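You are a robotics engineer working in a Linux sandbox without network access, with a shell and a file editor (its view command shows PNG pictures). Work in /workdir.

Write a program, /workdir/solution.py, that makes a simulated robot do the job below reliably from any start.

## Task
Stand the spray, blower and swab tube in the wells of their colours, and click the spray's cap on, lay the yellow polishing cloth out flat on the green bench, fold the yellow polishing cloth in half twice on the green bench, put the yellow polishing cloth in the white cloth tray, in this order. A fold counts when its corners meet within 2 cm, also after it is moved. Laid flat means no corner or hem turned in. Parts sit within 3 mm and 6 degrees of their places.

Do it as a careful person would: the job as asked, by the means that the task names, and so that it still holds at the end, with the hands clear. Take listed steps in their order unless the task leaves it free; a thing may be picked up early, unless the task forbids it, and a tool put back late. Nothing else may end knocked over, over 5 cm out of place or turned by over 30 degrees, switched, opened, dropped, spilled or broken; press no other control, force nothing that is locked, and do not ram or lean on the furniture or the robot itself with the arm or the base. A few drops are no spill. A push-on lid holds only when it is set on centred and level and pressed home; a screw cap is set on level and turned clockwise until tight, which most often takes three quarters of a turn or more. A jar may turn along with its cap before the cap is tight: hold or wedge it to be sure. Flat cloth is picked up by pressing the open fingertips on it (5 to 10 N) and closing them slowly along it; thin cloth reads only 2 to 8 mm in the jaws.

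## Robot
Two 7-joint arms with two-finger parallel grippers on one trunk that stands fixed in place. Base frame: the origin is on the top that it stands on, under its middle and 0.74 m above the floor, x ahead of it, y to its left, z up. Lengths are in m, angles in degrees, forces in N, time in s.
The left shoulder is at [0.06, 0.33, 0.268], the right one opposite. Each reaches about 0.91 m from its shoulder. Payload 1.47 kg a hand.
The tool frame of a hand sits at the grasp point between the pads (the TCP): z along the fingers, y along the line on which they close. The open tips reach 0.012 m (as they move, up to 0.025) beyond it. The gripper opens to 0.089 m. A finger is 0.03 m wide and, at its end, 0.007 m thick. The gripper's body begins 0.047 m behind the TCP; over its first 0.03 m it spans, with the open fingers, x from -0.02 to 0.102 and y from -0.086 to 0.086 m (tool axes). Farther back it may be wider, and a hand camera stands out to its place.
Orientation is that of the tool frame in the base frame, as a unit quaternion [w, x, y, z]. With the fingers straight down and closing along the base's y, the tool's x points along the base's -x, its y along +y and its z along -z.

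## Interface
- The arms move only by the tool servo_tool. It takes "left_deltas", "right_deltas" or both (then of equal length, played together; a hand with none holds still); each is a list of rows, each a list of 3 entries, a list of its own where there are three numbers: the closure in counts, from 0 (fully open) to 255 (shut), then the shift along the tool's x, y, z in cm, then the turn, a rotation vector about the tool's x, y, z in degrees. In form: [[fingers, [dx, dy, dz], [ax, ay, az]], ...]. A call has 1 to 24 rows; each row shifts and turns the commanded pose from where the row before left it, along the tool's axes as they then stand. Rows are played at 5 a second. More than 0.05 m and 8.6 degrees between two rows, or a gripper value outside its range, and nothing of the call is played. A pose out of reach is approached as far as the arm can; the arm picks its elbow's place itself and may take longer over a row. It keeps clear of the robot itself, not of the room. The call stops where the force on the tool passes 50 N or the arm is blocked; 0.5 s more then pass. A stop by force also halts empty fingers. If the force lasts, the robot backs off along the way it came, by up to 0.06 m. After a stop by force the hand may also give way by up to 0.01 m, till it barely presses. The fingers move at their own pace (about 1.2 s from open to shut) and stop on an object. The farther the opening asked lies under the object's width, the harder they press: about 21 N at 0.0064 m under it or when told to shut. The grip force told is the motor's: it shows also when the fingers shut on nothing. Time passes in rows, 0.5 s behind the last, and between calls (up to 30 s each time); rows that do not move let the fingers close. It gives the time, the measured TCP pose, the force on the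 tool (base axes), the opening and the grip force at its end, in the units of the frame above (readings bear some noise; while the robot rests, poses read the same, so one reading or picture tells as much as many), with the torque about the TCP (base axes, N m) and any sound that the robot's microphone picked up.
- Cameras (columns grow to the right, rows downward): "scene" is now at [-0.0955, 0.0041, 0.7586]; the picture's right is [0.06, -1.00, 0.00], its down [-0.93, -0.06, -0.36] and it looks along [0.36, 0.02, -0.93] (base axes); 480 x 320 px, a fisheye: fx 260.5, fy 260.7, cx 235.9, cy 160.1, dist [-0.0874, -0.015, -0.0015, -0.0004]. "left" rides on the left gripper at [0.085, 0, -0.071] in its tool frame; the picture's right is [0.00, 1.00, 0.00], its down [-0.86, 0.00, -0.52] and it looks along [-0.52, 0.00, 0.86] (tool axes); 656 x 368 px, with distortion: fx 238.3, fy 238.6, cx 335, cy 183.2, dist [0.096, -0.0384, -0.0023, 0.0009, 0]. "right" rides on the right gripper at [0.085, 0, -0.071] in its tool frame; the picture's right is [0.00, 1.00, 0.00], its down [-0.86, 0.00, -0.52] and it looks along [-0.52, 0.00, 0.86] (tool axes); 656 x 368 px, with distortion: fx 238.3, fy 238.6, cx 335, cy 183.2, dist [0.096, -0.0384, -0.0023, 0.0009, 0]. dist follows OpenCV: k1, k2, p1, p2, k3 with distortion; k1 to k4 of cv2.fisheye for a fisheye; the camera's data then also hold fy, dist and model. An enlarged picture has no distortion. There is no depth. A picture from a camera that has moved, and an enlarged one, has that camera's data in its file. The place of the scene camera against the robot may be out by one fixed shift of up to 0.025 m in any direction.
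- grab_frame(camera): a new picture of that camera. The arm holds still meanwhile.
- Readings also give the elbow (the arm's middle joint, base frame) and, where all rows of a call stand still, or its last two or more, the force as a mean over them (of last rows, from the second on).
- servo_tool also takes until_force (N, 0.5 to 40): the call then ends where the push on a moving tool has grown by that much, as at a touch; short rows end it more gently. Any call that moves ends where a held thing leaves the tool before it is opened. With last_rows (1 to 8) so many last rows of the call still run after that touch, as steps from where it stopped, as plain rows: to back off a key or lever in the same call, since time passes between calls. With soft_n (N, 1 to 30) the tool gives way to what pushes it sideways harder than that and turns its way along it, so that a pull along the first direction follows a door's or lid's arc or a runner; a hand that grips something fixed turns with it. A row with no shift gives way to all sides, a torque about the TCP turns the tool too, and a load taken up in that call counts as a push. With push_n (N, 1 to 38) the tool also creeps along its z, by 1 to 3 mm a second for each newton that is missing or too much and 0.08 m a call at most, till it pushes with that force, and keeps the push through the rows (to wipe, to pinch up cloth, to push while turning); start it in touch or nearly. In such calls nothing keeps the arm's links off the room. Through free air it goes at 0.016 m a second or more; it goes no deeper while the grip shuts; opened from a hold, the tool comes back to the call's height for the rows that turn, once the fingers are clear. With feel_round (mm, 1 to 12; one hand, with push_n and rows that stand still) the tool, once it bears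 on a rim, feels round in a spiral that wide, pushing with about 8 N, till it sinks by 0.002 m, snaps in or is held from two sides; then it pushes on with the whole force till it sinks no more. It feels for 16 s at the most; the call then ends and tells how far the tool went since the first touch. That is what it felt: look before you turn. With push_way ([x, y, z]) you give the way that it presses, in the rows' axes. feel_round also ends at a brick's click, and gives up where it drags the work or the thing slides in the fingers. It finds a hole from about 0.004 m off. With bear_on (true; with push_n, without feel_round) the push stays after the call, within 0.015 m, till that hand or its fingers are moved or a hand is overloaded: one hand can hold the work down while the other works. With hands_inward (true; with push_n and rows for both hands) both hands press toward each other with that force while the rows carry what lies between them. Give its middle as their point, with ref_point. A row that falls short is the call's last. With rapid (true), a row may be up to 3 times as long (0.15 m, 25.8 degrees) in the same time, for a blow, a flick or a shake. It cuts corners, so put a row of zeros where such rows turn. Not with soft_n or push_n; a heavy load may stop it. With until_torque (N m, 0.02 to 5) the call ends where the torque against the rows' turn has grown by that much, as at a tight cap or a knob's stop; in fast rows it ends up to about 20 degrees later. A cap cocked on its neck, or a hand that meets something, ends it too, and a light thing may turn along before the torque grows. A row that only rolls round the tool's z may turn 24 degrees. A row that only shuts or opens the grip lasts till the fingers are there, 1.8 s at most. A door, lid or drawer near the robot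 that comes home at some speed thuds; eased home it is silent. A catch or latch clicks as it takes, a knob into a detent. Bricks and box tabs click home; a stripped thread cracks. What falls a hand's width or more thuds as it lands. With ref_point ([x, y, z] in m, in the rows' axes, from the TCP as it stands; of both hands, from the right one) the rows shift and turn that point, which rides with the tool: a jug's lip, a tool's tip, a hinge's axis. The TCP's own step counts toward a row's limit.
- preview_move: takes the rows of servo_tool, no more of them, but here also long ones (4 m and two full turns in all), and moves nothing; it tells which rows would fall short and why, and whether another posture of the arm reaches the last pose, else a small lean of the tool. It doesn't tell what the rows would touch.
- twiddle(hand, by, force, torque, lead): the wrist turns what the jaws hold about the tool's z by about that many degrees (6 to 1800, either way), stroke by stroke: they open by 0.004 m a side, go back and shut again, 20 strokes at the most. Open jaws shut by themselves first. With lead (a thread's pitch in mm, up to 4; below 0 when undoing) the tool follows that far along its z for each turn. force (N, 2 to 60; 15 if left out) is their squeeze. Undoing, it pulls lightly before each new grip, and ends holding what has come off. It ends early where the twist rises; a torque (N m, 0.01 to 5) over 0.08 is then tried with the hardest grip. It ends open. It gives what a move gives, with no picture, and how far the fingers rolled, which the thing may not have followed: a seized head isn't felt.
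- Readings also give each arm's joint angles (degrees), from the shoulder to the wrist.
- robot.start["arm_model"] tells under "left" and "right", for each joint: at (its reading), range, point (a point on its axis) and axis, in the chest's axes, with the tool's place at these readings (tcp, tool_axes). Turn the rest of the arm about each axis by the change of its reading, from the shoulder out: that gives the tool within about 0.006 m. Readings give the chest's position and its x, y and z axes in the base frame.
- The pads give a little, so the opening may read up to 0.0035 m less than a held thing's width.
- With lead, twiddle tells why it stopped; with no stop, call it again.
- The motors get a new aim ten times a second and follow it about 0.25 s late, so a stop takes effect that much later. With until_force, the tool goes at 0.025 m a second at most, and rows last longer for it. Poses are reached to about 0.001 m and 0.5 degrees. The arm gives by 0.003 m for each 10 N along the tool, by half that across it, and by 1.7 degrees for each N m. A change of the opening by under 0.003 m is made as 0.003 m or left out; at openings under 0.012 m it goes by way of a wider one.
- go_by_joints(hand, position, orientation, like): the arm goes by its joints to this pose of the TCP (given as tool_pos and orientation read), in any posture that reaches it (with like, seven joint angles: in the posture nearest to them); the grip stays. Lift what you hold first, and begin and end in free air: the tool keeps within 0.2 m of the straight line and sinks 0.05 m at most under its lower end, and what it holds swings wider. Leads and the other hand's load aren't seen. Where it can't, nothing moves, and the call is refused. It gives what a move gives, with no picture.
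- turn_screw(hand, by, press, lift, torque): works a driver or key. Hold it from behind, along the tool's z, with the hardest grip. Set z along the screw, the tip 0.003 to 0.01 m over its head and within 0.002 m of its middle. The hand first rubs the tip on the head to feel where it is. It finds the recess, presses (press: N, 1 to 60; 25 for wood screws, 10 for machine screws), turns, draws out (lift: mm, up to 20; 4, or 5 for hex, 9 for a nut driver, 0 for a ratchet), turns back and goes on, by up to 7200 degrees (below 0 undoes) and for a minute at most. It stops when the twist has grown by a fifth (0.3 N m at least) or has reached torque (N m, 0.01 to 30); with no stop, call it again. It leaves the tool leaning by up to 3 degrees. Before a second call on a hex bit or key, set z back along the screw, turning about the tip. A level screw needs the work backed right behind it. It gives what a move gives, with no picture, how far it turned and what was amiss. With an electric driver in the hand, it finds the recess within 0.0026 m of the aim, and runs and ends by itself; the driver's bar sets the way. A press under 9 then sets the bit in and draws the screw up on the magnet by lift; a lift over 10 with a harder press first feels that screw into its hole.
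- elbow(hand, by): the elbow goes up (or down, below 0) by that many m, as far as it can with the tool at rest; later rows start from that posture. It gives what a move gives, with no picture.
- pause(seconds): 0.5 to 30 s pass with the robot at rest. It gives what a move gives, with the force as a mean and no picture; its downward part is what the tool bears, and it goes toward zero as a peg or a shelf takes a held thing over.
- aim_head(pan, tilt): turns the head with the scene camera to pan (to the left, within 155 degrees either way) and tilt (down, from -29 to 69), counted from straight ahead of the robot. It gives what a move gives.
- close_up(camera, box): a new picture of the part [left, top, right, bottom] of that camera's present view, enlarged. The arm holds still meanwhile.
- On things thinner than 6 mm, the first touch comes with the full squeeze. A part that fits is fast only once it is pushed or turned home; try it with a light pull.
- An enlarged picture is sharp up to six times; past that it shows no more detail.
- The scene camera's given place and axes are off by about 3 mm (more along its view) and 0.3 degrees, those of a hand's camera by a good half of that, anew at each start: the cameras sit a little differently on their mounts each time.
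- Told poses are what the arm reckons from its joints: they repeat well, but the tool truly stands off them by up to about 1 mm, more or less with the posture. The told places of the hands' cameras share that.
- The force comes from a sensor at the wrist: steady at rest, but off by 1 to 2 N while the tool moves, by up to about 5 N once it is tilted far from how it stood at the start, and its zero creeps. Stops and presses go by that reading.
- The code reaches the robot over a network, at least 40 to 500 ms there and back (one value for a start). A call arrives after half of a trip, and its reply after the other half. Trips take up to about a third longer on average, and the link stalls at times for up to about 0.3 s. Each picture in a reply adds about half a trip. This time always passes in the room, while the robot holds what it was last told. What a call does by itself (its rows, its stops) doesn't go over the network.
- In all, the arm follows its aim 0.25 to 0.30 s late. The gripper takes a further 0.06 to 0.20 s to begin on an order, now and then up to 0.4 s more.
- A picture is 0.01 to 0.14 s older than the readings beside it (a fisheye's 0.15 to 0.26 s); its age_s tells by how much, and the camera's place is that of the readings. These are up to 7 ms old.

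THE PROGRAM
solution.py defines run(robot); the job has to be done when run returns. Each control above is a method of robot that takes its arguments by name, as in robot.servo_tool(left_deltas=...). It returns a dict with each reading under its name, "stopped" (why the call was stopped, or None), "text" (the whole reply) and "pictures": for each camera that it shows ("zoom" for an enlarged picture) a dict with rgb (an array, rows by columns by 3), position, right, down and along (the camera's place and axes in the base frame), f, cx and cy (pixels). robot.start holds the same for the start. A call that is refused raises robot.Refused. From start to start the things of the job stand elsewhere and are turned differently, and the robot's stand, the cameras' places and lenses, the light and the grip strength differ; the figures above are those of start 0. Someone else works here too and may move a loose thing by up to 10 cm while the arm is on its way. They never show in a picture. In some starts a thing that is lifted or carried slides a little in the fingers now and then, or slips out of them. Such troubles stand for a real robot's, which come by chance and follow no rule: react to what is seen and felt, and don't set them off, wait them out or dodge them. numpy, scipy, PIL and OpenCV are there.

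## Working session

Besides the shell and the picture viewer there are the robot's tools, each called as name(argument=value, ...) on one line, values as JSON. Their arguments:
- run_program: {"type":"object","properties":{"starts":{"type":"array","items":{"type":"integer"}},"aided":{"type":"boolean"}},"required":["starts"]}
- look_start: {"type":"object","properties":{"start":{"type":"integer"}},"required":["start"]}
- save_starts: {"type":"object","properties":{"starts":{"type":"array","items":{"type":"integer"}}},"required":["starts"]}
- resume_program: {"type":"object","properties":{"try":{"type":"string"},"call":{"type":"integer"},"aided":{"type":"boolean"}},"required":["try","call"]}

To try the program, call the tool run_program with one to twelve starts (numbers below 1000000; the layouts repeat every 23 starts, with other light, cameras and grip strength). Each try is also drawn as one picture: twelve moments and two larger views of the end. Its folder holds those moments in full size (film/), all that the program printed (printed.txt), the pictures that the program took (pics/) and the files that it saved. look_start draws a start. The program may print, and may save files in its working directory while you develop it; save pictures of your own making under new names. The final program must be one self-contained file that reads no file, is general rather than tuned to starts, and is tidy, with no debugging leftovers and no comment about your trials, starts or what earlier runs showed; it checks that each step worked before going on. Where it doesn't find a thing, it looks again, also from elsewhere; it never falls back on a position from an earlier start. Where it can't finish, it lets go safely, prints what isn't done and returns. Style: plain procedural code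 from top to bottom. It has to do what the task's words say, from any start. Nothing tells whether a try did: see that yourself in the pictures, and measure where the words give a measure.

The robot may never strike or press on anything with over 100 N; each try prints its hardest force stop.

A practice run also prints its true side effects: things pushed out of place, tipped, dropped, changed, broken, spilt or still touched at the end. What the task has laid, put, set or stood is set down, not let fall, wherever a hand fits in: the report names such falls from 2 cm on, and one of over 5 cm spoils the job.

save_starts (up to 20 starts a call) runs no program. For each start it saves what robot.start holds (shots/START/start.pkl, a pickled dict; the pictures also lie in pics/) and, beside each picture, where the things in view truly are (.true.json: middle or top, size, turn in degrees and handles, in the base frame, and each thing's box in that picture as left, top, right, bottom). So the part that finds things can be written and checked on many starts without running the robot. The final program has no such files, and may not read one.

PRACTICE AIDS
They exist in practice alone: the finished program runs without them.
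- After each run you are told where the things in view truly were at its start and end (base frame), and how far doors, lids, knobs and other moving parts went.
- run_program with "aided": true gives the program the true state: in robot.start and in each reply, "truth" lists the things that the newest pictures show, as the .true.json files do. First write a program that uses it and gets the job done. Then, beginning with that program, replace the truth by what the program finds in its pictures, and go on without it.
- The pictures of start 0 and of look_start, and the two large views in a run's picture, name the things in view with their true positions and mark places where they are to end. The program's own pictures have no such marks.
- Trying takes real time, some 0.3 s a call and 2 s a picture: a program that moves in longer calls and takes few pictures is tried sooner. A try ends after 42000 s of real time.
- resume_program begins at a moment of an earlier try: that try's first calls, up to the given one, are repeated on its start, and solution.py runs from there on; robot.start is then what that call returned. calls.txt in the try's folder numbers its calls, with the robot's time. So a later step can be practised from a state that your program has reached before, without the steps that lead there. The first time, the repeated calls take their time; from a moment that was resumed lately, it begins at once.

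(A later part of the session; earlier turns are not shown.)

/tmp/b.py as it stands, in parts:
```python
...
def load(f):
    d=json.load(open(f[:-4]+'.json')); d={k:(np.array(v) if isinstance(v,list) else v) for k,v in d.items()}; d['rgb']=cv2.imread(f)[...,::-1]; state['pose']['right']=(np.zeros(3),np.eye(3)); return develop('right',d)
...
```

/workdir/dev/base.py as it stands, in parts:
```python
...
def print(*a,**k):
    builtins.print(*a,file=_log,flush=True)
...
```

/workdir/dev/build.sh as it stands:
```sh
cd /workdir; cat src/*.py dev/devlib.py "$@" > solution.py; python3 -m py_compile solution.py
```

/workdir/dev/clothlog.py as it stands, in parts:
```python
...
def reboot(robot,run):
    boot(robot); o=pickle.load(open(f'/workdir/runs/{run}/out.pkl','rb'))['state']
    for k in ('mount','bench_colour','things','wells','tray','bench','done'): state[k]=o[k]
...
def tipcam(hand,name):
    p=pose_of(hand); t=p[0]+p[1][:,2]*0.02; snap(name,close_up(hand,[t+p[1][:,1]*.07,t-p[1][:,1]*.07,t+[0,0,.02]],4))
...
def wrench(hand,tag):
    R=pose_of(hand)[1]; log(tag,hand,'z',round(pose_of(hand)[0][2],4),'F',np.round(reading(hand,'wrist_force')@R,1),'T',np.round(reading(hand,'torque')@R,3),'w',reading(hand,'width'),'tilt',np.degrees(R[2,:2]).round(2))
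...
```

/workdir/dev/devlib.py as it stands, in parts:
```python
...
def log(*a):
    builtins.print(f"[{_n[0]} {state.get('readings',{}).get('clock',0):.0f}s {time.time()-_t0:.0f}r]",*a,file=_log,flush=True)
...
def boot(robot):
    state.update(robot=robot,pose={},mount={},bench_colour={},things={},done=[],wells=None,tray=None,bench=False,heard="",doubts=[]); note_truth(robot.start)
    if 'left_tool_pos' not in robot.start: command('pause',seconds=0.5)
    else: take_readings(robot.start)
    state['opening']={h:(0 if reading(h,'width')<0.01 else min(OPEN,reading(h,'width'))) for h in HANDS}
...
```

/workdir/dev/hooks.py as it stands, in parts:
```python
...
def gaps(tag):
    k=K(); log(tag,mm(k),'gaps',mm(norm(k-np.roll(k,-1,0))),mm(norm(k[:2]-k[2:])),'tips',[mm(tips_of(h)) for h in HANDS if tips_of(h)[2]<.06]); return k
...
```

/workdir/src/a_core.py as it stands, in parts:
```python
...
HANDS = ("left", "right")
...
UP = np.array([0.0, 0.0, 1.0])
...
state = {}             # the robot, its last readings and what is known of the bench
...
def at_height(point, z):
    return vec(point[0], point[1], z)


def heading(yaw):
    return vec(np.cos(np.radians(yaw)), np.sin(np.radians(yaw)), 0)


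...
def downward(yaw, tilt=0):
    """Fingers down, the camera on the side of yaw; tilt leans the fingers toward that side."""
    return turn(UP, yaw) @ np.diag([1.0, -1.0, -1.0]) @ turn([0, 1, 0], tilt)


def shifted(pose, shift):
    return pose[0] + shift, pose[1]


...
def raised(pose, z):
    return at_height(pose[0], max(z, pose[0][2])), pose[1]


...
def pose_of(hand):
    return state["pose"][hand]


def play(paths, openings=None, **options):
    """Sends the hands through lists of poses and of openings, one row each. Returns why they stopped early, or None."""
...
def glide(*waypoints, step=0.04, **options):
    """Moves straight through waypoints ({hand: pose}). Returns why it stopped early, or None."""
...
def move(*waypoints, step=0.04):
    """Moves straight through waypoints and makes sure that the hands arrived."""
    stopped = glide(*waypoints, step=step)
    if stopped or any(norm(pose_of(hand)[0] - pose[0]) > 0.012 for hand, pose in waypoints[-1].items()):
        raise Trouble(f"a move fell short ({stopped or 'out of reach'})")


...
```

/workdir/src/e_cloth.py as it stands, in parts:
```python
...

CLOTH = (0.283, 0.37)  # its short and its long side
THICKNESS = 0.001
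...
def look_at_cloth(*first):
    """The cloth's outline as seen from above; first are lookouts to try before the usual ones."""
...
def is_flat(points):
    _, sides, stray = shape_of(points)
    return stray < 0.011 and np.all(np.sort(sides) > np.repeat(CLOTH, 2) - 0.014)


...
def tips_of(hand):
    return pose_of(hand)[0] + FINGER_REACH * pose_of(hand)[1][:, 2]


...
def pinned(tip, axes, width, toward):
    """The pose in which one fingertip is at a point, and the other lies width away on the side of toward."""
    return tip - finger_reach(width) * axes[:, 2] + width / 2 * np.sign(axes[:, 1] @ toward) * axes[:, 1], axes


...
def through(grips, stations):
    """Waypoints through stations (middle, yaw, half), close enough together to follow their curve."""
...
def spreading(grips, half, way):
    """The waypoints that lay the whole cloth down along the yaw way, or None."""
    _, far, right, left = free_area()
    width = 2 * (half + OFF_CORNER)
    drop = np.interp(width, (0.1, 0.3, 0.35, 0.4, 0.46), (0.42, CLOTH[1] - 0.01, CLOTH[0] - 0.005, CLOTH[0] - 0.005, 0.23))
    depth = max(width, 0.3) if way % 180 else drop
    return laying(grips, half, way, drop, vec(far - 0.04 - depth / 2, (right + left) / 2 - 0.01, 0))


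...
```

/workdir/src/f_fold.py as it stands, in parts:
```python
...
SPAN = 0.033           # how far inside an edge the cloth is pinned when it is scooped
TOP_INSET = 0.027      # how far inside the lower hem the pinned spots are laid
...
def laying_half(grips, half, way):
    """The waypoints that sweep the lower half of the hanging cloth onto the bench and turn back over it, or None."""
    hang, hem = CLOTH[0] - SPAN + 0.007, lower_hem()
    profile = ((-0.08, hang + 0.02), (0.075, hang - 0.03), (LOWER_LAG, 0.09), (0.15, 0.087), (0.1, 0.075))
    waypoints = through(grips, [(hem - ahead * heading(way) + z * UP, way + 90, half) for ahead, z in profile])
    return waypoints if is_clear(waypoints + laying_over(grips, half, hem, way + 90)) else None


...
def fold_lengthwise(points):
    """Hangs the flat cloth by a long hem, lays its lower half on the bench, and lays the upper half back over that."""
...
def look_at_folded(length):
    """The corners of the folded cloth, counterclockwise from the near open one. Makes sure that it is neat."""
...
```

run_program(starts=[2,3,7,10], aided=true)

```text
start 2: the program ran to its end; ended at 970 s after 500 calls; force stops 0; side effects: none; picture: runs/051_start2/film.png
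truly, at the start (base frame, m): cleaner spray middle [0.204, -0.392, 0.055], turned -100.0 degrees; dust blower middle [0.295, -0.39, 0.063], turned 153.0 degrees; swab tube middle [0.532, -0.383, 0.045], turned 157.0 degrees; spray cap middle [0.069, -0.17, 0.015], turned -158.0 degrees; yellow polishing cloth middle [0.242, 0.122, 0.019], its own corners [[0.308, 0.08, 0.001], [0.344, 0.151, 0.007], [0.171, 0.181, 0.011], [0.197, 0.02, 0.001]], 20% lying open; green bench top [0.21, 0.0, 0.0], turned 90.0 degrees; white cloth tray top [0.43, -0.22, 0.004], turned 90.0 degrees; white cloth tray middle [0.43, -0.22, 0.013], turned 90.0 degrees
truly, at the end (base frame, m): cleaner spray middle [0.241, -0.25, 0.06], turned -28.0 degrees; dust blower middle [0.241, -0.185, 0.068], turned 153.0 degrees; swab tube middle [0.241, -0.124, 0.05], turned -173.0 degrees; spray cap middle [0.241, -0.25, 0.106], turned -168.0 degrees; yellow polishing cloth middle [0.434, -0.214, 0.01], its own corners [[0.536, -0.169, 0.017], [0.525, -0.161, 0.024], [0.528, -0.143, 0.011], [0.511, -0.167, 0.007]], 26% lying open; green bench top [0.21, 0.0, 0.0], turned 90.0 degrees; white cloth tray top [0.43, -0.22, 0.004], turned 90.0 degrees; red test lead middle [0.258, 0.61, 0.003]; red plug middle [0.131, 0.584, 0.006], turned 90.0 degrees; yellow test lead middle [0.258, 0.726, 0.003]; red plug middle [0.131, 0.636, 0.006], turned 90.0 degrees; yellow plug middle [0.134, 0.7, 0.006], turned 90.0 degrees; white cloth tray middle [0.43, -0.22, 0.013], turned 90.0 degrees; yellow plug middle [0.134, 0.752, 0.006], turned 90.0 degrees
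Not done: putting the blower in its place, as there is no room to grip the blower.

start 3: the program ran to its end; ended at 437 s after 235 calls; force stops 0; side effects: none; picture: runs/051_start3/film.png
truly, at the start (base frame, m): cleaner spray middle [0.374, -0.37, 0.055], turned 68.0 degrees; dust blower middle [0.547, -0.373, 0.063], turned 29.0 degrees; swab tube middle [0.453, -0.38, 0.045], turned 74.0 degrees; spray cap middle [0.191, -0.333, 0.015], turned 112.0 degrees; yellow polishing cloth middle [0.308, 0.209, 0.018], its own corners [[0.354, 0.169, 0.001], [0.425, 0.195, 0.016], [0.244, 0.293, 0.001], [0.226, 0.107, 0.001]], 25% lying open; green bench top [0.21, 0.0, 0.0], turned 90.0 degrees; white cloth tray top [0.43, -0.22, 0.004], turned 90.0 degrees; white cloth tray middle [0.43, -0.22, 0.013], turned 90.0 degrees
truly, at the end (base frame, m): cleaner spray middle [0.24, -0.25, 0.06], turned 68.0 degrees; dust blower middle [0.24, -0.185, 0.068], turned 29.0 degrees; swab tube middle [0.24, -0.126, 0.05], turned 104.0 degrees; spray cap middle [0.24, -0.25, 0.106], turned 127.0 degrees; yellow polishing cloth middle [0.425, -0.218, 0.011], its own corners [[0.52, -0.184, 0.009], [0.51, -0.149, 0.01], [0.509, -0.131, 0.005], [0.506, -0.155, 0.009]], 27% lying open; green bench top [0.21, 0.0, 0.0], turned 90.0 degrees; white cloth tray top [0.43, -0.22, 0.004], turned 90.0 degrees; red test lead middle [0.258, 0.61, 0.003]; red plug middle [0.131, 0.584, 0.006], turned 90.0 degrees; yellow test lead middle [0.258, 0.726, 0.003]; red plug middle [0.131, 0.636, 0.006], turned 90.0 degrees; yellow plug middle [0.134, 0.7, 0.006], turned 90.0 degrees; white cloth tray middle [0.43, -0.22, 0.013], turned 90.0 degrees; yellow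 plug middle [0.134, 0.752, 0.006], turned 90.0 degrees

start 7: the program ran to its end; ended at 731 s after 331 calls; force stops 0; side effects: none; picture: runs/051_start7/film.png
truly, at the start (base frame, m): cleaner spray middle [0.221, -0.389, 0.055], turned -165.0 degrees; dust blower middle [0.318, -0.434, 0.063], turned 100.0 degrees; swab tube middle [0.41, -0.426, 0.045], turned -177.0 degrees; spray cap middle [0.473, -0.419, 0.015], turned -123.0 degrees; yellow polishing cloth middle [0.186, 0.088, 0.017], its own corners [[0.227, 0.046, 0.001], [0.296, 0.068, 0.018], [0.121, 0.181, 0.002], [0.093, -0.009, 0.001]], 26% lying open; green bench top [0.16, -0.05, 0.0], turned 90.0 degrees; white cloth tray top [0.38, -0.27, 0.004], turned 90.0 degrees; white cloth tray middle [0.38, -0.27, 0.013], turned 90.0 degrees
truly, at the end (base frame, m): cleaner spray middle [0.19, -0.3, 0.06], turned -165.0 degrees; dust blower middle [0.191, -0.236, 0.068], turned 100.0 degrees; swab tube middle [0.19, -0.174, 0.05], turned -132.0 degrees; spray cap middle [0.19, -0.3, 0.106], turned -38.0 degrees; yellow polishing cloth middle [0.377, -0.268, 0.01], its own corners [[0.478, -0.213, 0.007], [0.473, -0.21, 0.007], [0.465, -0.2, 0.01], [0.467, -0.216, 0.006]], 26% lying open; green bench top [0.16, -0.05, 0.0], turned 90.0 degrees; white cloth tray top [0.38, -0.27, 0.004], turned 90.0 degrees; red test lead middle [0.208, 0.56, 0.003]; yellow test lead middle [0.208, 0.676, 0.003]; white cloth tray middle [0.38, -0.27, 0.013], turned 90.0 degrees; red plug middle [0.081, 0.534, 0.006], turned 90.0 degrees; red plug middle [0.081, 0.586, 0.006], turned 90.0 degrees; yellow plug middle [0.084, 0.65, 0.006], turned 90.0 degrees; yellow plug middle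 [0.084, 0.702, 0.006], turned 90.0 degrees

start 10: the program ran to its end; ended at 861 s after 454 calls; force stops 0; side effects: none; picture: runs/051_start10/film.png
truly, at the start (base frame, m): cleaner spray middle [0.314, -0.363, 0.055], turned -36.0 degrees; dust blower middle [0.551, -0.38, 0.063], turned -41.0 degrees; swab tube middle [0.482, -0.378, 0.045], turned -113.0 degrees; spray cap middle [0.38, -0.385, 0.015], turned -95.0 degrees; yellow polishing cloth middle [0.341, 0.171, 0.017], its own corners [[0.399, 0.141, 0.001], [0.453, 0.197, 0.004], [0.281, 0.252, 0.001], [0.294, 0.036, 0.002]], 26% lying open; green bench top [0.21, 0.0, 0.0], turned 90.0 degrees; white cloth tray top [0.43, -0.22, 0.004], turned 90.0 degrees; white cloth tray middle [0.43, -0.22, 0.013], turned 90.0 degrees
truly, at the end (base frame, m): cleaner spray middle [0.241, -0.25, 0.06], turned -35.0 degrees; dust blower middle [0.24, -0.186, 0.068], turned -40.0 degrees; swab tube middle [0.24, -0.125, 0.05], turned -83.0 degrees; spray cap middle [0.241, -0.25, 0.106], turned -95.0 degrees; yellow polishing cloth middle [0.427, -0.22, 0.01], its own corners [[0.516, -0.154, 0.011], [0.516, -0.17, 0.01], [0.534, -0.168, 0.006], [0.523, -0.164, 0.019]], 26% lying open; green bench top [0.21, 0.0, 0.0], turned 90.0 degrees; white cloth tray top [0.43, -0.22, 0.004], turned 90.0 degrees; red test lead middle [0.258, 0.61, 0.003]; red plug middle [0.131, 0.584, 0.006], turned 90.0 degrees; yellow test lead middle [0.258, 0.726, 0.003]; red plug middle [0.131, 0.636, 0.006], turned 90.0 degrees; yellow plug middle [0.134, 0.7, 0.006], turned 90.0 degrees; white cloth tray middle [0.43, -0.22, 0.013], turned 90.0 degrees; yellow plug middle [0.134, 0.752,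 0.006], turned 90.0 degrees
```

```bash
cd /workdir; cat > dev/cl.sh <<'E'
# usage: cl.sh rundir [pattern to drop]  (compact cloth log)
grep -v -E "STOP servo_tool touch|transfer|\] home |${2:-XXXX}" $1/log.txt | sed -E 's/ [0-9]+s [0-9]+r\]/]/; s/, /,/g' | cut -c1-190
E
tail -qn1 runs/051_*/log.txt | cut -c1-30; sh dev/cl.sh runs/051_start3; grep -E "transfer|TROUBLE|home" runs/051_start2/log.txt | cut -c1-150 | head -20
```

```text
[452 858s 1987r] shape [186, 1
[498 965s 2023r] shape [172, 1
[233 434s 865r] shape [143, 18
[329 726s 1550r] shape [181, 1
[21] STOP servo_tool stopped in row 6 (right hand): touch
[38] STOP servo_tool stopped in row 8 (right hand): touch
[56] STOP servo_tool stopped in row 6 (right hand): touch
[75] STOP servo_tool stopped in row 11 (right hand): touch
[80] == spread
[88] shape [143,193,172,118] 37 open 0.25 [[202,264],[238,125],[426,168],[315,299]]
[92] pinch [0.0026]
[104] shape [144,328,124,365] 25 open 0.44 [[362,32],[506,36],[506,364],[386,397]]
[110] pinch [0.007,0.0026]
[112] STOP servo_tool stopped in row 6 (right hand): touch
[112] stretch 0.386
[126] shape [374,305,341,170] 35 open 0.79 [[290,345],[259,-27],[554,50],[457,376]]
[132] pinch [0.0026,0.0026]
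[134] STOP servo_tool stopped in row 3 (right hand): touch
[134] stretch 0.298
[148] shape [375,294,369,292] 10 open 0.98 [[223,29],[597,10],[605,305],[236,321]]
[149] FLAT [[596,19,9],[606,290,1],[236,321,1],[227,39,19]] gaps [271,371,283,370] [470,455] tips []
[149] == fold1
[153] corner [1,5] truth-found [[3,5,19]]
[157] scoop left 0.0026 3.0
[159] corner [-9,-6] truth-found [[-2,3,7]]
[163] scoop right 0.0029 9.8
[167] corner [-4,-16] truth-found [[-2,-2,4]]
[168] corner [1,-12] truth-found [[1,1,7]]
[170] held [[568,50,9],[586,39,1],[215,30,3],[233,61,30]] gaps [23,371,45,336] [354,355] tips [[256,62,5],[543,65,5]]
[173] unpatted [[573,47,3],[587,40,3],[215,22,3],[227,35,20]] gaps [16,372,25,347] [359,360] tips [[268,45,35],[531,47,35]]
[179] FOLD1 [[582,65,5],[588,40,1],[215,21,3],[225,29,12]] gaps [26,373,16,359] [370,363] tips []
[184] shape [145,370,146,382] 4 open 0.51 [[203,167],[219,23],[589,39],[584,184]]
[184] == fold2
[190] slid 41
[194] shape [371,147,381,144] 5 open 0.52 [[249,42],[621,36],[625,183],[244,186]]
[199] clamp 22 0.0029
[200] clamped [[616,65,14],[617,38,15],[251,39,3],[261,46,12]] gaps [27,366,15,356] [366,356] tips [[613,82,5]]
[202] corner [3,-4] truth-found [[-1,1,3],[9,8,12]]
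[204] held2 [[265,65,23],[273,41,28],[250,48,6],[257,52,5]] gaps [26,33,8,24] [28,30] tips [[268,82,12]]
[207] unpatted [[245,67,18],[254,40,14],[248,46,1],[256,50,3]] gaps [29,16,9,25] [27,15] tips [[249,84,50]]
[211] FOLD2 [[242,70,5],[252,38,3],[249,44,3],[256,48,4]] gaps [34,7,8,26] [27,11] tips [[261,50,26]]
[215] shape [184,153,188,148] 9 open 0.27 [[243,43],[426,30],[426,183],[238,191]]
[215] == stow
[224] scoop right 0.0038 7.9
[229] END [[520,-184,9],[510,-149,10],[509,-131,5],[506,-155,9]] gaps [36,19,25,32] [54,7] tips [[430,-273,57]]
[233] shape [143,182,164,191] 8 open 0.27 [[325,-146],[335,-288],[516,-293],[516,-130]]
[27 41s 42r] transfer (spray,(right,-15,-30,-15)) -> False
[45 67s 70r] transfer (spray,(right,-15,-30,-15)) -> False
[57 82s 85r] transfer (spray,(right,15,-30,15)) -> False
[80 119s 121r] transfer (spray,(right,-45,-20,0)) -> False
[88 128s 130r] transfer (spray,(right,0,-30,0)) -> False
[103 151s 153r] transfer (spray,(right,-90,-30,-15)) -> True
[105 152s 155r] home spray ([0.241, -0.249, 0.06], 0)
[121 175s 177r] transfer (blower,(right,15,-20,15)) -> True
[130 188s 260r] TROUBLE there is no room to grip the blower
[144 240s 301r] transfer (swab tube,(right,45,-10,75)) -> True
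[146 241s 302r] home swab tube ([0.241, -0.124, 0.05], 0)
[165 267s 329r] transfer (cap,(right,60,-30,60)) -> True
[173 276s 338r] home cap ([0.241, -0.25, 0.106], 0)
[173 276s 406r] TROUBLE there is no room to grip the blower
[308 574s 1054r] TROUBLE the cloth's corners do not meet
```

View /workdir/runs/051_start3/views.png

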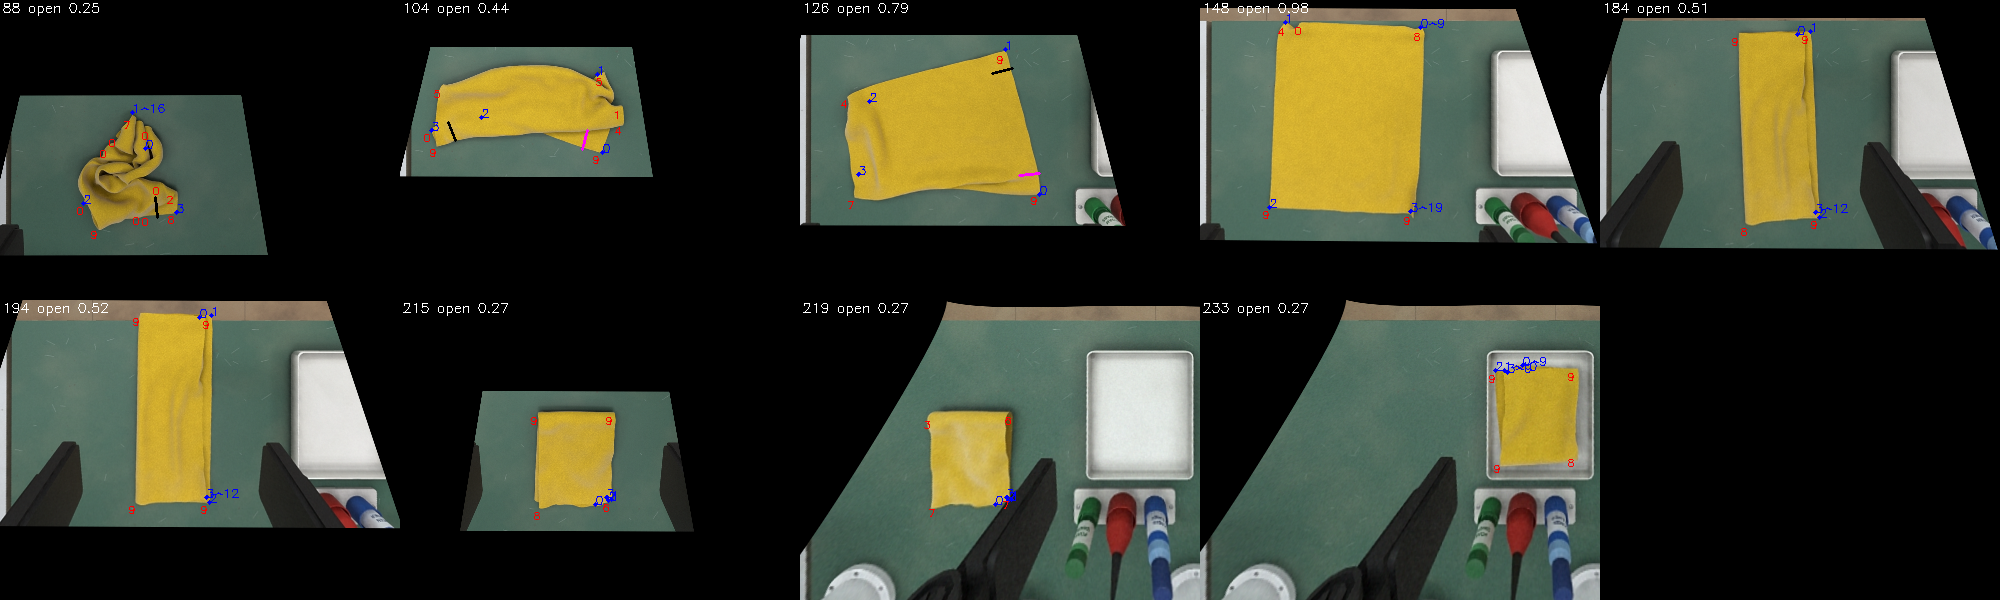

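```bash
cd /workdir; for s in 7 10; do echo "#### $s"; sh dev/cl.sh runs/051_start$s 'STOP.*touch|pinch|corner '; done
```

```text
#### 7
[73] STOP servo_tool stopped in row 1 (right hand): the held thing left the tool
[103] == spread
[111] shape [146,188,174,126] 46 open 0.26 [[73,142],[116,3],[300,38],[194,176]]
[127] shape [105,295,162,350] 33 open 0.38 [[226,58],[317,7],[466,262],[357,382]]
[135] stretch 0.414
[147] shape [146,222,423,297] 44 open 0.52 [[326,140],[321,-6],[531,-78],[543,344]]
[155] stretch 0.285
[155] set_down ({'left': (-1,0),'right': (1,0)},)
[166] shape [259,83,316,90] 19 open 0.24 [[357,178],[386,-80],[469,-88],[434,225]]
[174] stretch 0.337
[186] shape [259,293,315,289] 14 open 0.75 [[162,-4],[405,-95],[488,187],[187,283]]
[194] stretch 0.296
[208] shape [373,302,297,278] 17 open 0.88 [[175,-2],[547,-32],[530,270],[233,270]]
[217] stretch 0.377
[231] shape [290,375,287,372] 6 open 0.98 [[219,-67],[509,-69],[511,306],[224,305]]
[232] FLAT [[509,302,1],[216,305,1],[213,-65,3],[505,-66,7]] gaps [293,370,292,368] [471,470] tips []
[232] == fold1
[240] scoop right 0.0027 11.6
[246] scoop left 0.0027 9.7
[254] held [[528,-2,9],[545,-12,12],[178,-19,9],[192,-4,10]] gaps [20,367,21,336] [350,353] tips [[502,9,5],[218,8,5]]
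[257] unpatted [[534,-6,4],[545,-15,8],[178,-22,7],[189,-15,10]] gaps [15,367,13,345] [356,356] tips [[490,-7,35],[230,-9,34]]
[263] FOLD1 [[538,-19,7],[546,-19,5],[177,-23,2],[182,-18,9]] gaps [8,369,10,356] [361,364] tips []
[268] shape [144,368,145,375] 4 open 0.5 [[172,123],[178,-21],[546,-15],[547,129]]
[268] == fold2
[274] slid 33
[278] shape [370,146,379,144] 5 open 0.51 [[202,-7],[572,-18],[580,128],[201,137]]
[283] clamp 25 0.0023
[284] clamped [[569,-19,12],[575,-17,14],[203,-10,2],[208,-5,9]] gaps [7,372,10,361] [366,367] tips [[564,29,5]]
[288] held2 [[192,-2,14],[210,-9,24],[199,1,1],[201,5,3]] gaps [22,27,5,16] [15,27] tips [[217,34,11]]
[291] unpatted [[190,-2,7],[196,-5,4],[200,-1,1],[202,2,3]] gaps [7,6,4,13] [12,9] tips [[199,35,50]]
[295] FOLD2 [[190,-5,6],[197,-10,3],[200,-3,1],[202,1,3]] gaps [9,8,5,14] [11,12] tips [[211,1,26]]
[299] shape [182,151,189,151] 10 open 0.27 [[189,-7],[370,-18],[378,133],[190,143]]
[299] == stow
[308] scoop right 0.003 28.1
[314] scoop right 0.0034 27.5
[320] scoop right 0.0046 6.9
[325] END [[478,-213,7],[473,-210,7],[465,-200,10],[467,-216,6]] gaps [6,13,17,11] [19,9] tips []
[329] shape [181,152,200,147] 13 open 0.26 [[280,-331],[460,-351],[482,-200],[282,-183]]
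#### 10
[83] == spread
[91] shape [137,194,168,134] 45 open 0.26 [[232,178],[301,59],[463,166],[330,269]]
[107] shape [143,273,276,431] 65 open 0.54 [[248,47],[363,-38],[523,184],[424,441]]
[115] stretch 0.37
[129] shape [372,294,367,292] 4 open 0.98 [[302,341],[306,-31],[600,-28],[593,340]]
[130] FLAT [[308,-31,1],[598,-24,1],[596,346,1],[303,345,3]] gaps [290,370,293,376] [474,472] tips []
[130] == fold1
[138] scoop left 0.0029 6.0
[144] scoop right 0.0032 5.8
[152] held [[585,62,7],[585,39,11],[214,35,8],[226,51,5]] gaps [23,371,20,359] [372,359] tips [[255,63,5],[551,65,4]]
[155] unpatted [[583,48,4],[588,38,5],[214,34,3],[224,45,3]] gaps [11,374,15,359] [369,364] tips [[268,46,35],[539,48,35]]
[161] FOLD1 [[582,61,3],[586,39,9],[217,28,5],[231,41,3]] gaps [23,369,19,352] [366,355] tips []
[166] shape [146,372,146,381] 6 open 0.51 [[207,174],[216,28],[588,39],[588,185]]
[166] == fold2
[172] slid 41
[176] shape [374,147,380,146] 5 open 0.51 [[248,47],[622,34],[629,181],[249,193]]
[181] clamp 22 0.0029
[182] clamped [[616,60,13],[620,36,13],[253,44,5],[268,56,4]] gaps [24,367,19,348] [363,353] tips [[614,79,4]]
[186] held2 [[264,67,22],[265,46,20],[242,57,4],[256,70,2]] gaps [21,30,19,22] [30,31] tips [[268,89,11]]
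[189] unpatted [[247,71,16],[252,47,15],[241,58,6],[253,69,3]] gaps [25,18,17,14] [17,25] tips [[249,90,50]]
[193] FOLD2 [[243,71,11],[250,47,1],[240,55,4],[252,69,3]] gaps [27,13,18,12] [18,22] tips [[262,57,26]]
[197] shape [190,153,191,151] 13 open 0.27 [[240,49],[429,30],[430,183],[240,200]]
[197] == stow
[206] scoop right 0.0036 6.2
[212] scoop right 0.0036 7.4
[218] scoop right 0.0036 11.3
[225] END [[461,128,15],[438,142,9],[443,153,6],[447,135,3]] gaps [28,12,19,20] [32,13] tips []
[229] TROUBLE the cloth does not lie in the tray
[229] == spread
[233] shape [141,183,143,190] 5 open 0.25 [[312,18],[412,-82],[542,46],[446,152]]
[241] stretch 0.238
[241] set_down ({'left': (-1,180),'right': (1,0)},)
[252] shape [160,177,121,177] 17 open 0.24 [[295,105],[425,11],[490,176],[395,251]]
[267] shape [166,102,154,180] 18 open 0.22 [[344,245],[510,233],[530,333],[400,416]]
[287] shape [153,175,139,154] 18 open 0.23 [[290,318],[364,185],[500,295],[416,406]]
[303] shape [174,237,119,243] 34 open 0.31 [[290,187],[454,128],[513,358],[403,403]]
[319] shape [174,354,124,407] 26 open 0.49 [[290,-15],[459,25],[489,378],[365,385]]
[327] stretch 0.446
[339] shape [357,197,278,287] 42 open 0.55 [[350,219],[570,-63],[636,123],[577,395]]
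[347] stretch 0.296
[361] shape [371,292,363,291] 9 open 0.98 [[162,27],[532,1],[540,293],[178,318]]
[362] FLAT [[171,318,3],[159,27,1],[529,3,1],[536,287,10]] gaps [291,371,284,366] [477,458] tips []
[362] == fold1
[370] scoop left 0.0029 9.2
[376] scoop right 0.0029 5.9
[383] held [[216,43,8],[219,63,4],[578,74,9],[575,55,10]] gaps [21,359,19,359] [363,356] tips [[254,71,5],[545,77,5]]
[386] unpatted [[215,44,8],[217,58,3],[565,47,42],[569,35,35]] gaps [15,350,14,355] [352,354] tips [[266,55,35],[533,59,35]]
[392] FOLD1 [[215,39,4],[225,51,3],[571,24,12],[578,26,1]] gaps [16,347,13,363] [356,354] tips []
[397] shape [365,144,383,145] 8 open 0.5 [[215,42],[579,25],[593,168],[211,187]]
[397] == fold2
[403] slid 46
[407] shape [369,145,381,144] 6 open 0.5 [[248,60],[615,19],[639,163],[260,203]]
[412] clamp 22 0.0029
[413] clamped [[255,57,4],[266,67,3],[614,16,15],[623,25,5]] gaps [15,352,16,369] [362,359] tips [[615,65,6]]
[417] held2 [[255,64,1],[269,75,2],[244,73,20],[275,59,24]] gaps [18,31,34,31] [24,28] tips [[271,100,12]]
[420] unpatted [[254,63,1],[267,74,3],[237,69,1],[252,60,11]] gaps [17,30,20,11] [18,22] tips [[252,103,51]]
[424] FOLD2 [[253,61,1],[267,72,3],[235,63,1],[248,56,14]] gaps [18,33,20,15] [18,27] tips [[264,68,26]]
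[428] shape [186,151,194,149] 8 open 0.27 [[238,57],[423,33],[441,183],[249,205]]
[428] == stow
[437] scoop right 0.0032 27.0
[443] scoop right 0.0048 4.3
[448] END [[516,-154,11],[516,-170,10],[534,-168,6],[523,-164,19]] gaps [16,19,17,15] [23,13] tips []
[452] shape [186,148,196,150] 14 open 0.26 [[326,-284],[511,-303],[533,-157],[338,-134]]
```

View /workdir/runs/051_start7/views.png

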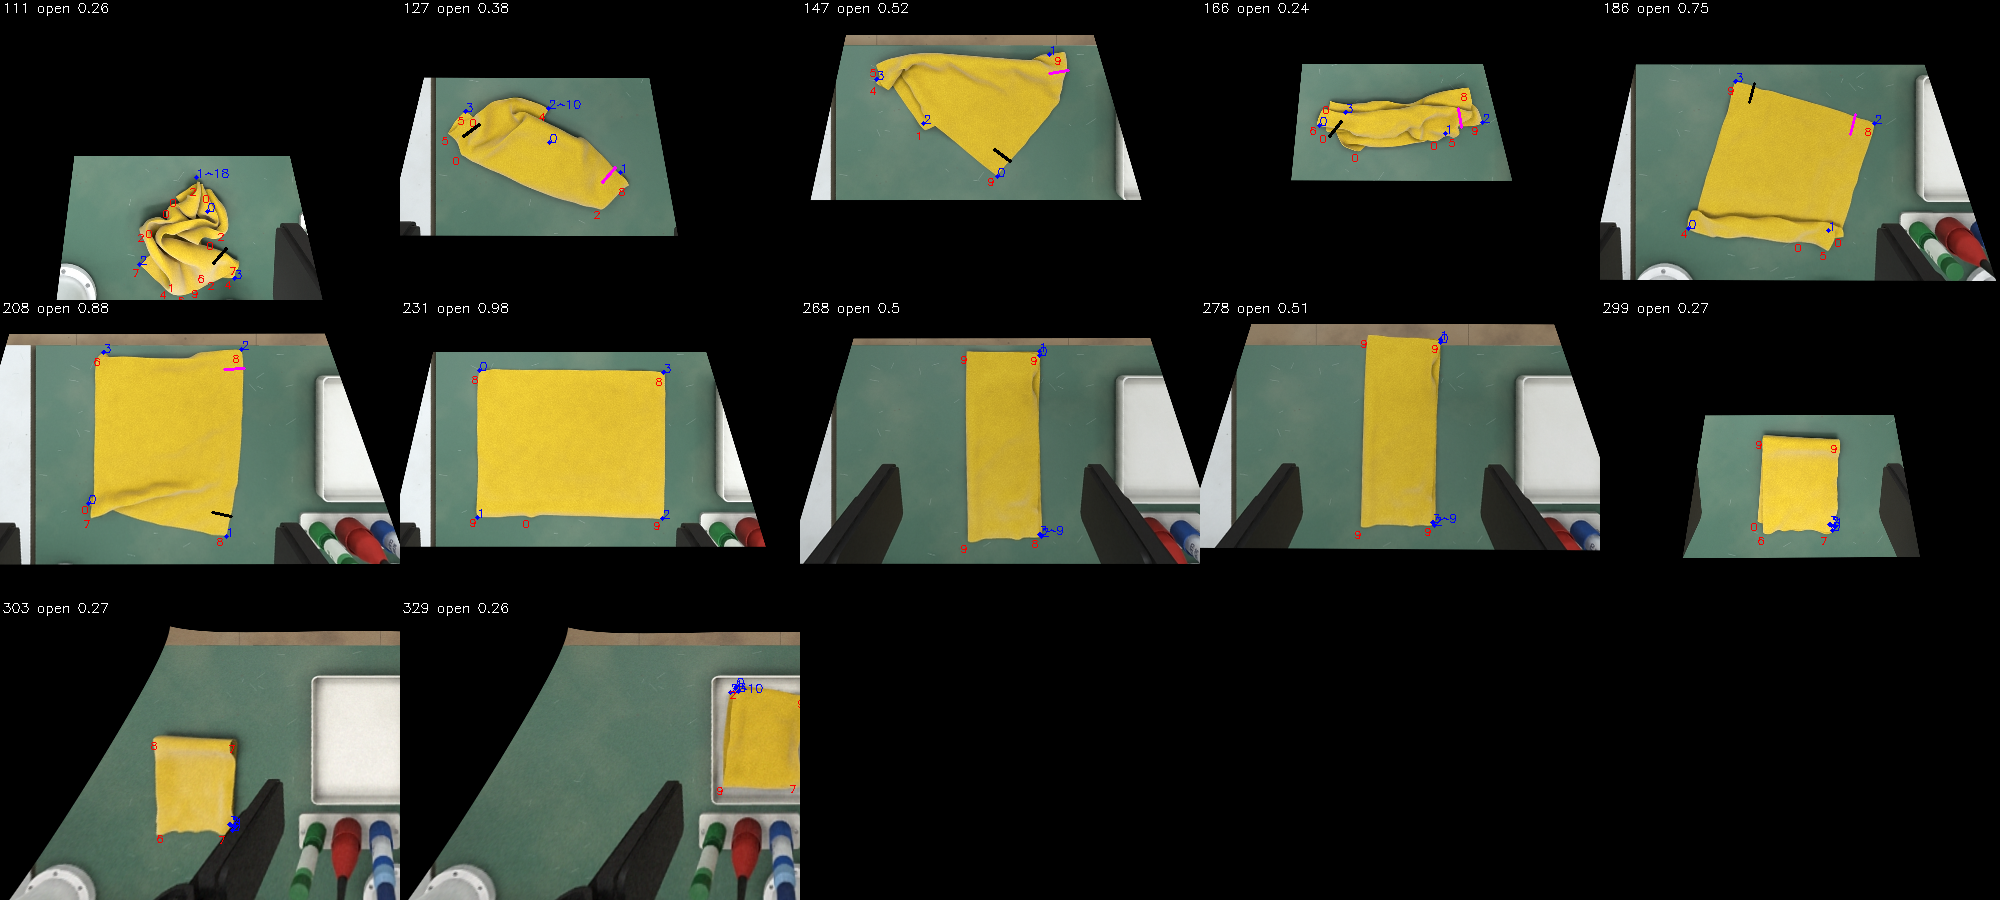

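View /workdir/runs/051_start10/views.png

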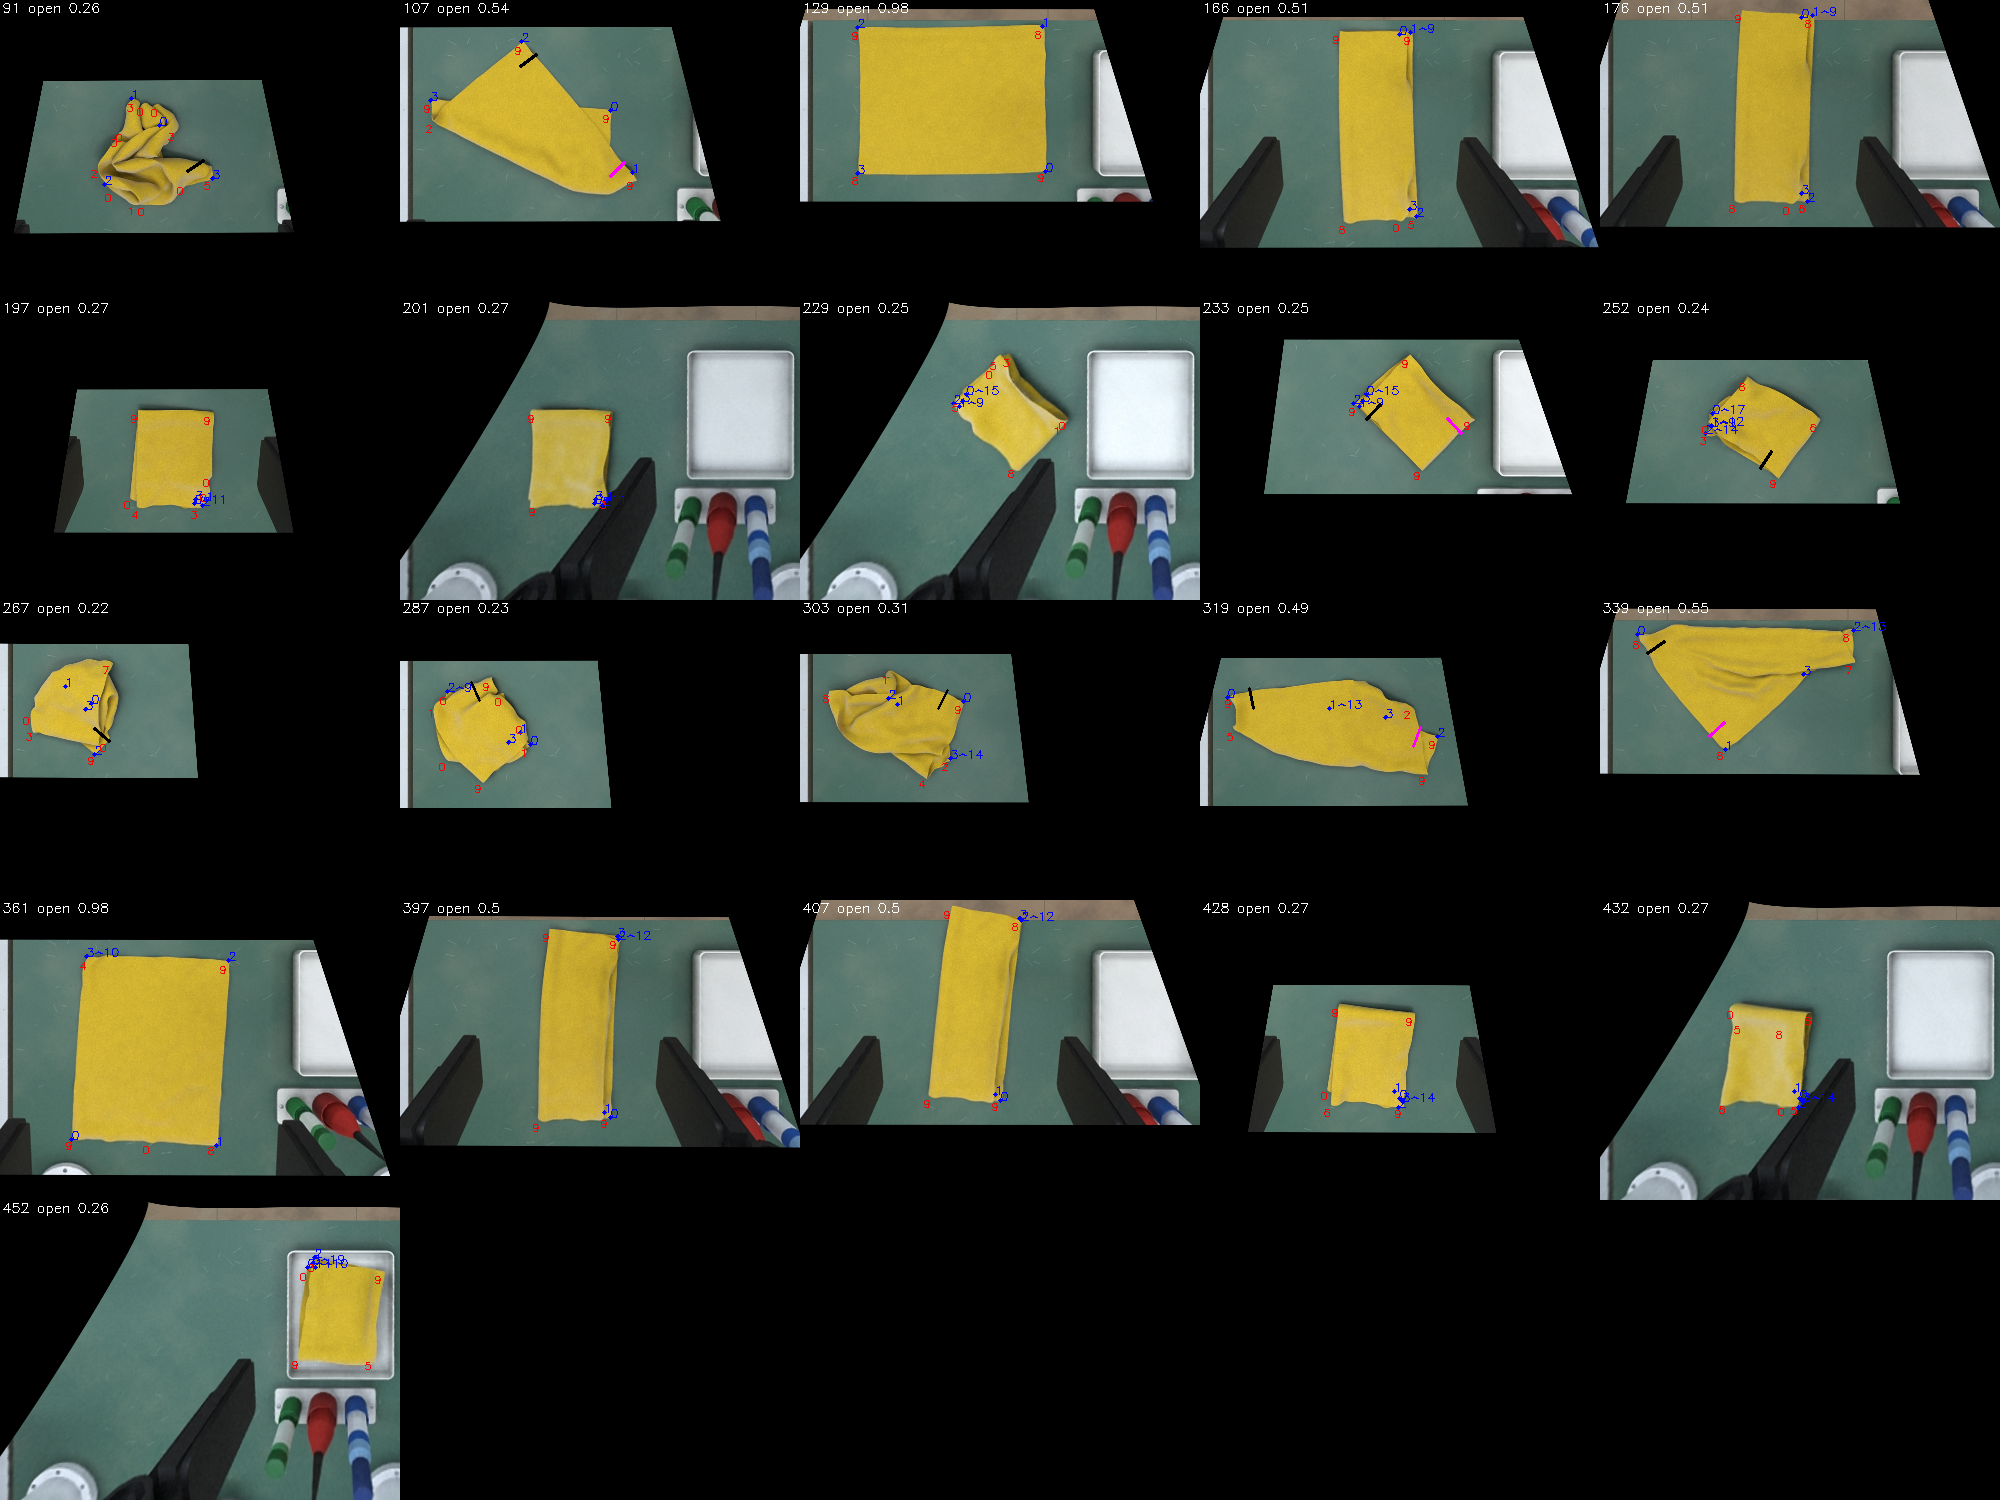

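```bash
cd /workdir
cat > dev/e26.py <<'E'
LIP=0.008; SPAN=0.046; TOP_INSET=0.046
def scoop(hand, edge, out, yaw, span, step):
    def pose(width, z): return pinned(at_height(edge - span * out, z), downward(yaw), width, out)
    W=span-LIP
    widths = np.r_[[W] * 4, np.linspace(W, 0.012, 8), [0] * 4]
    play({hand: [raised(pose_of(hand), 0.04)]}, widths[:1])
    move({hand: pose(widths[0], 0.025)}, step=0.03)
    glide({hand: pose(widths[0], 0.01)}, {hand: pose(widths[0], 0.003)}, step=0.006)
    play({hand: [pose(W, 0.003)]*4}, [W]*4, push_n=7,bear_on=True); wrench(hand,'pressed'); z=pose_of(hand)[0][2]-pose(W,0)[0][2]
    play({hand: [pose(width, z) for width in widths[3:]]}, widths[3:], push_n=7); wrench(hand,'shut'); gaps('pinched'); tipcam(hand,'a'+hand)
def laying_over(grips, half, middle, yaw):
    profile = ((0.1, 0.075), (0.06, 0.047), (TOP_INSET - 0.008, 0.025), (TOP_INSET-0.006, 0.014), (TOP_INSET, 0.005))
    return through(grips, [(middle + back * heading(yaw + 90) + z * UP, yaw, half+.002) for back, z in profile])
def put_hem_down(way, thickness):
    gaps('held')
    for hand in HANDS: tipcam(hand,'b'+hand)
    for hand in HANDS:
        tip,axes=tips_of(hand),pose_of(hand)[1]
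        widths=np.r_[[0]*4,np.linspace(0.012,SPAN-LIP+0.003,9),[SPAN-LIP+0.003]*2]
        play({hand:[pinned(tip,axes,w,way) for w in widths]},widths,push_n=5); wrench(hand,'opened')
    gaps('opened')
    glide({hand: shifted(pose_of(hand), 0.03 * UP) for hand in HANDS}, step=0.01)
    for hand in HANDS: tipcam(hand,'c'+hand)
def run(robot):
    reboot(robot,'028_start1') if 0 else (boot(robot),state.update({k:v for k,v in pickle.load(open('/workdir/runs/028_start1/out.pkl','rb'))['state'].items() if k in ('mount','bench_colour','things','wells','tray','bench')}))
    try:
        fold_lengthwise(look_at_cloth()); look_at_folded(CLOTH[1])
    except Trouble as t: log('TROUBLE',t); print(t)
E
sed -i 's/^CLOTH = (0.283, 0.37)  #/CLOTH = (0.29, 0.37)   #/; s/np.repeat(CLOTH, 2) - 0.014)/np.repeat(CLOTH, 2) - 0.018)/; s/(0.42, CLOTH\[1\] - 0.01, CLOTH\[0\] - 0.005, CLOTH\[0\] - 0.005, 0.23)/(0.42, CLOTH[1] - 0.01, CLOTH[0] - 0.01, CLOTH[0] - 0.01, 0.23)/' src/e_cloth.py
sed -i 's/CLOTH\[0\] - SPAN + 0.007, lower/CLOTH[0] - SPAN, lower/' src/f_fold.py
sed -i "s/^before('set_down'.*/import sys; before('set_down',lambda *a:log('set_down',a,sys.exc_info()[1]))/" dev/hooks.py
sh dev/build.sh dev/clothlog.py dev/hooks.py dev/e26.py
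```

```text
(no output)
```

resume_program(try="028_start1", call=61, aided=true)

```text
start 1: the program ran to its end; ended at 221 s after 48 calls; force stops 0; side effects: none; picture: runs/052_start1/film.png
truly, at the start (base frame, m): cleaner spray middle [0.275, -0.362, 0.055], turned 29.0 degrees; dust blower middle [0.118, -0.224, 0.063], turned -90.0 degrees; swab tube middle [0.587, -0.326, 0.045], turned -157.0 degrees; spray cap middle [0.51, -0.358, 0.015], turned -42.0 degrees; yellow polishing cloth middle [0.262, 0.199, 0.02], its own corners [[0.325, 0.157, 0.001], [0.372, 0.218, 0.014], [0.195, 0.275, 0.001], [0.24, 0.071, 0.003]], 23% lying open; green bench top [0.21, 0.05, 0.0], turned 90.0 degrees; white cloth tray top [0.43, -0.17, 0.004], turned 90.0 degrees; white cloth tray middle [0.43, -0.17, 0.013], turned 90.0 degrees
truly, at the end (base frame, m): cleaner spray middle [0.275, -0.362, 0.055], turned 29.0 degrees; dust blower middle [0.118, -0.224, 0.063], turned -90.0 degrees; swab tube middle [0.587, -0.326, 0.045], turned -157.0 degrees; spray cap middle [0.51, -0.358, 0.015], turned -42.0 degrees; yellow polishing cloth middle [0.407, 0.123, 0.004], its own corners [[0.592, 0.059, 0.012], [0.593, 0.05, 0.007], [0.219, 0.05, 0.008], [0.225, 0.055, 0.009]], 51% lying open; green bench top [0.21, 0.05, 0.0], turned 90.0 degrees; white cloth tray top [0.43, -0.17, 0.004], turned 90.0 degrees; white cloth tray middle [0.43, -0.17, 0.013], turned 90.0 degrees
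```

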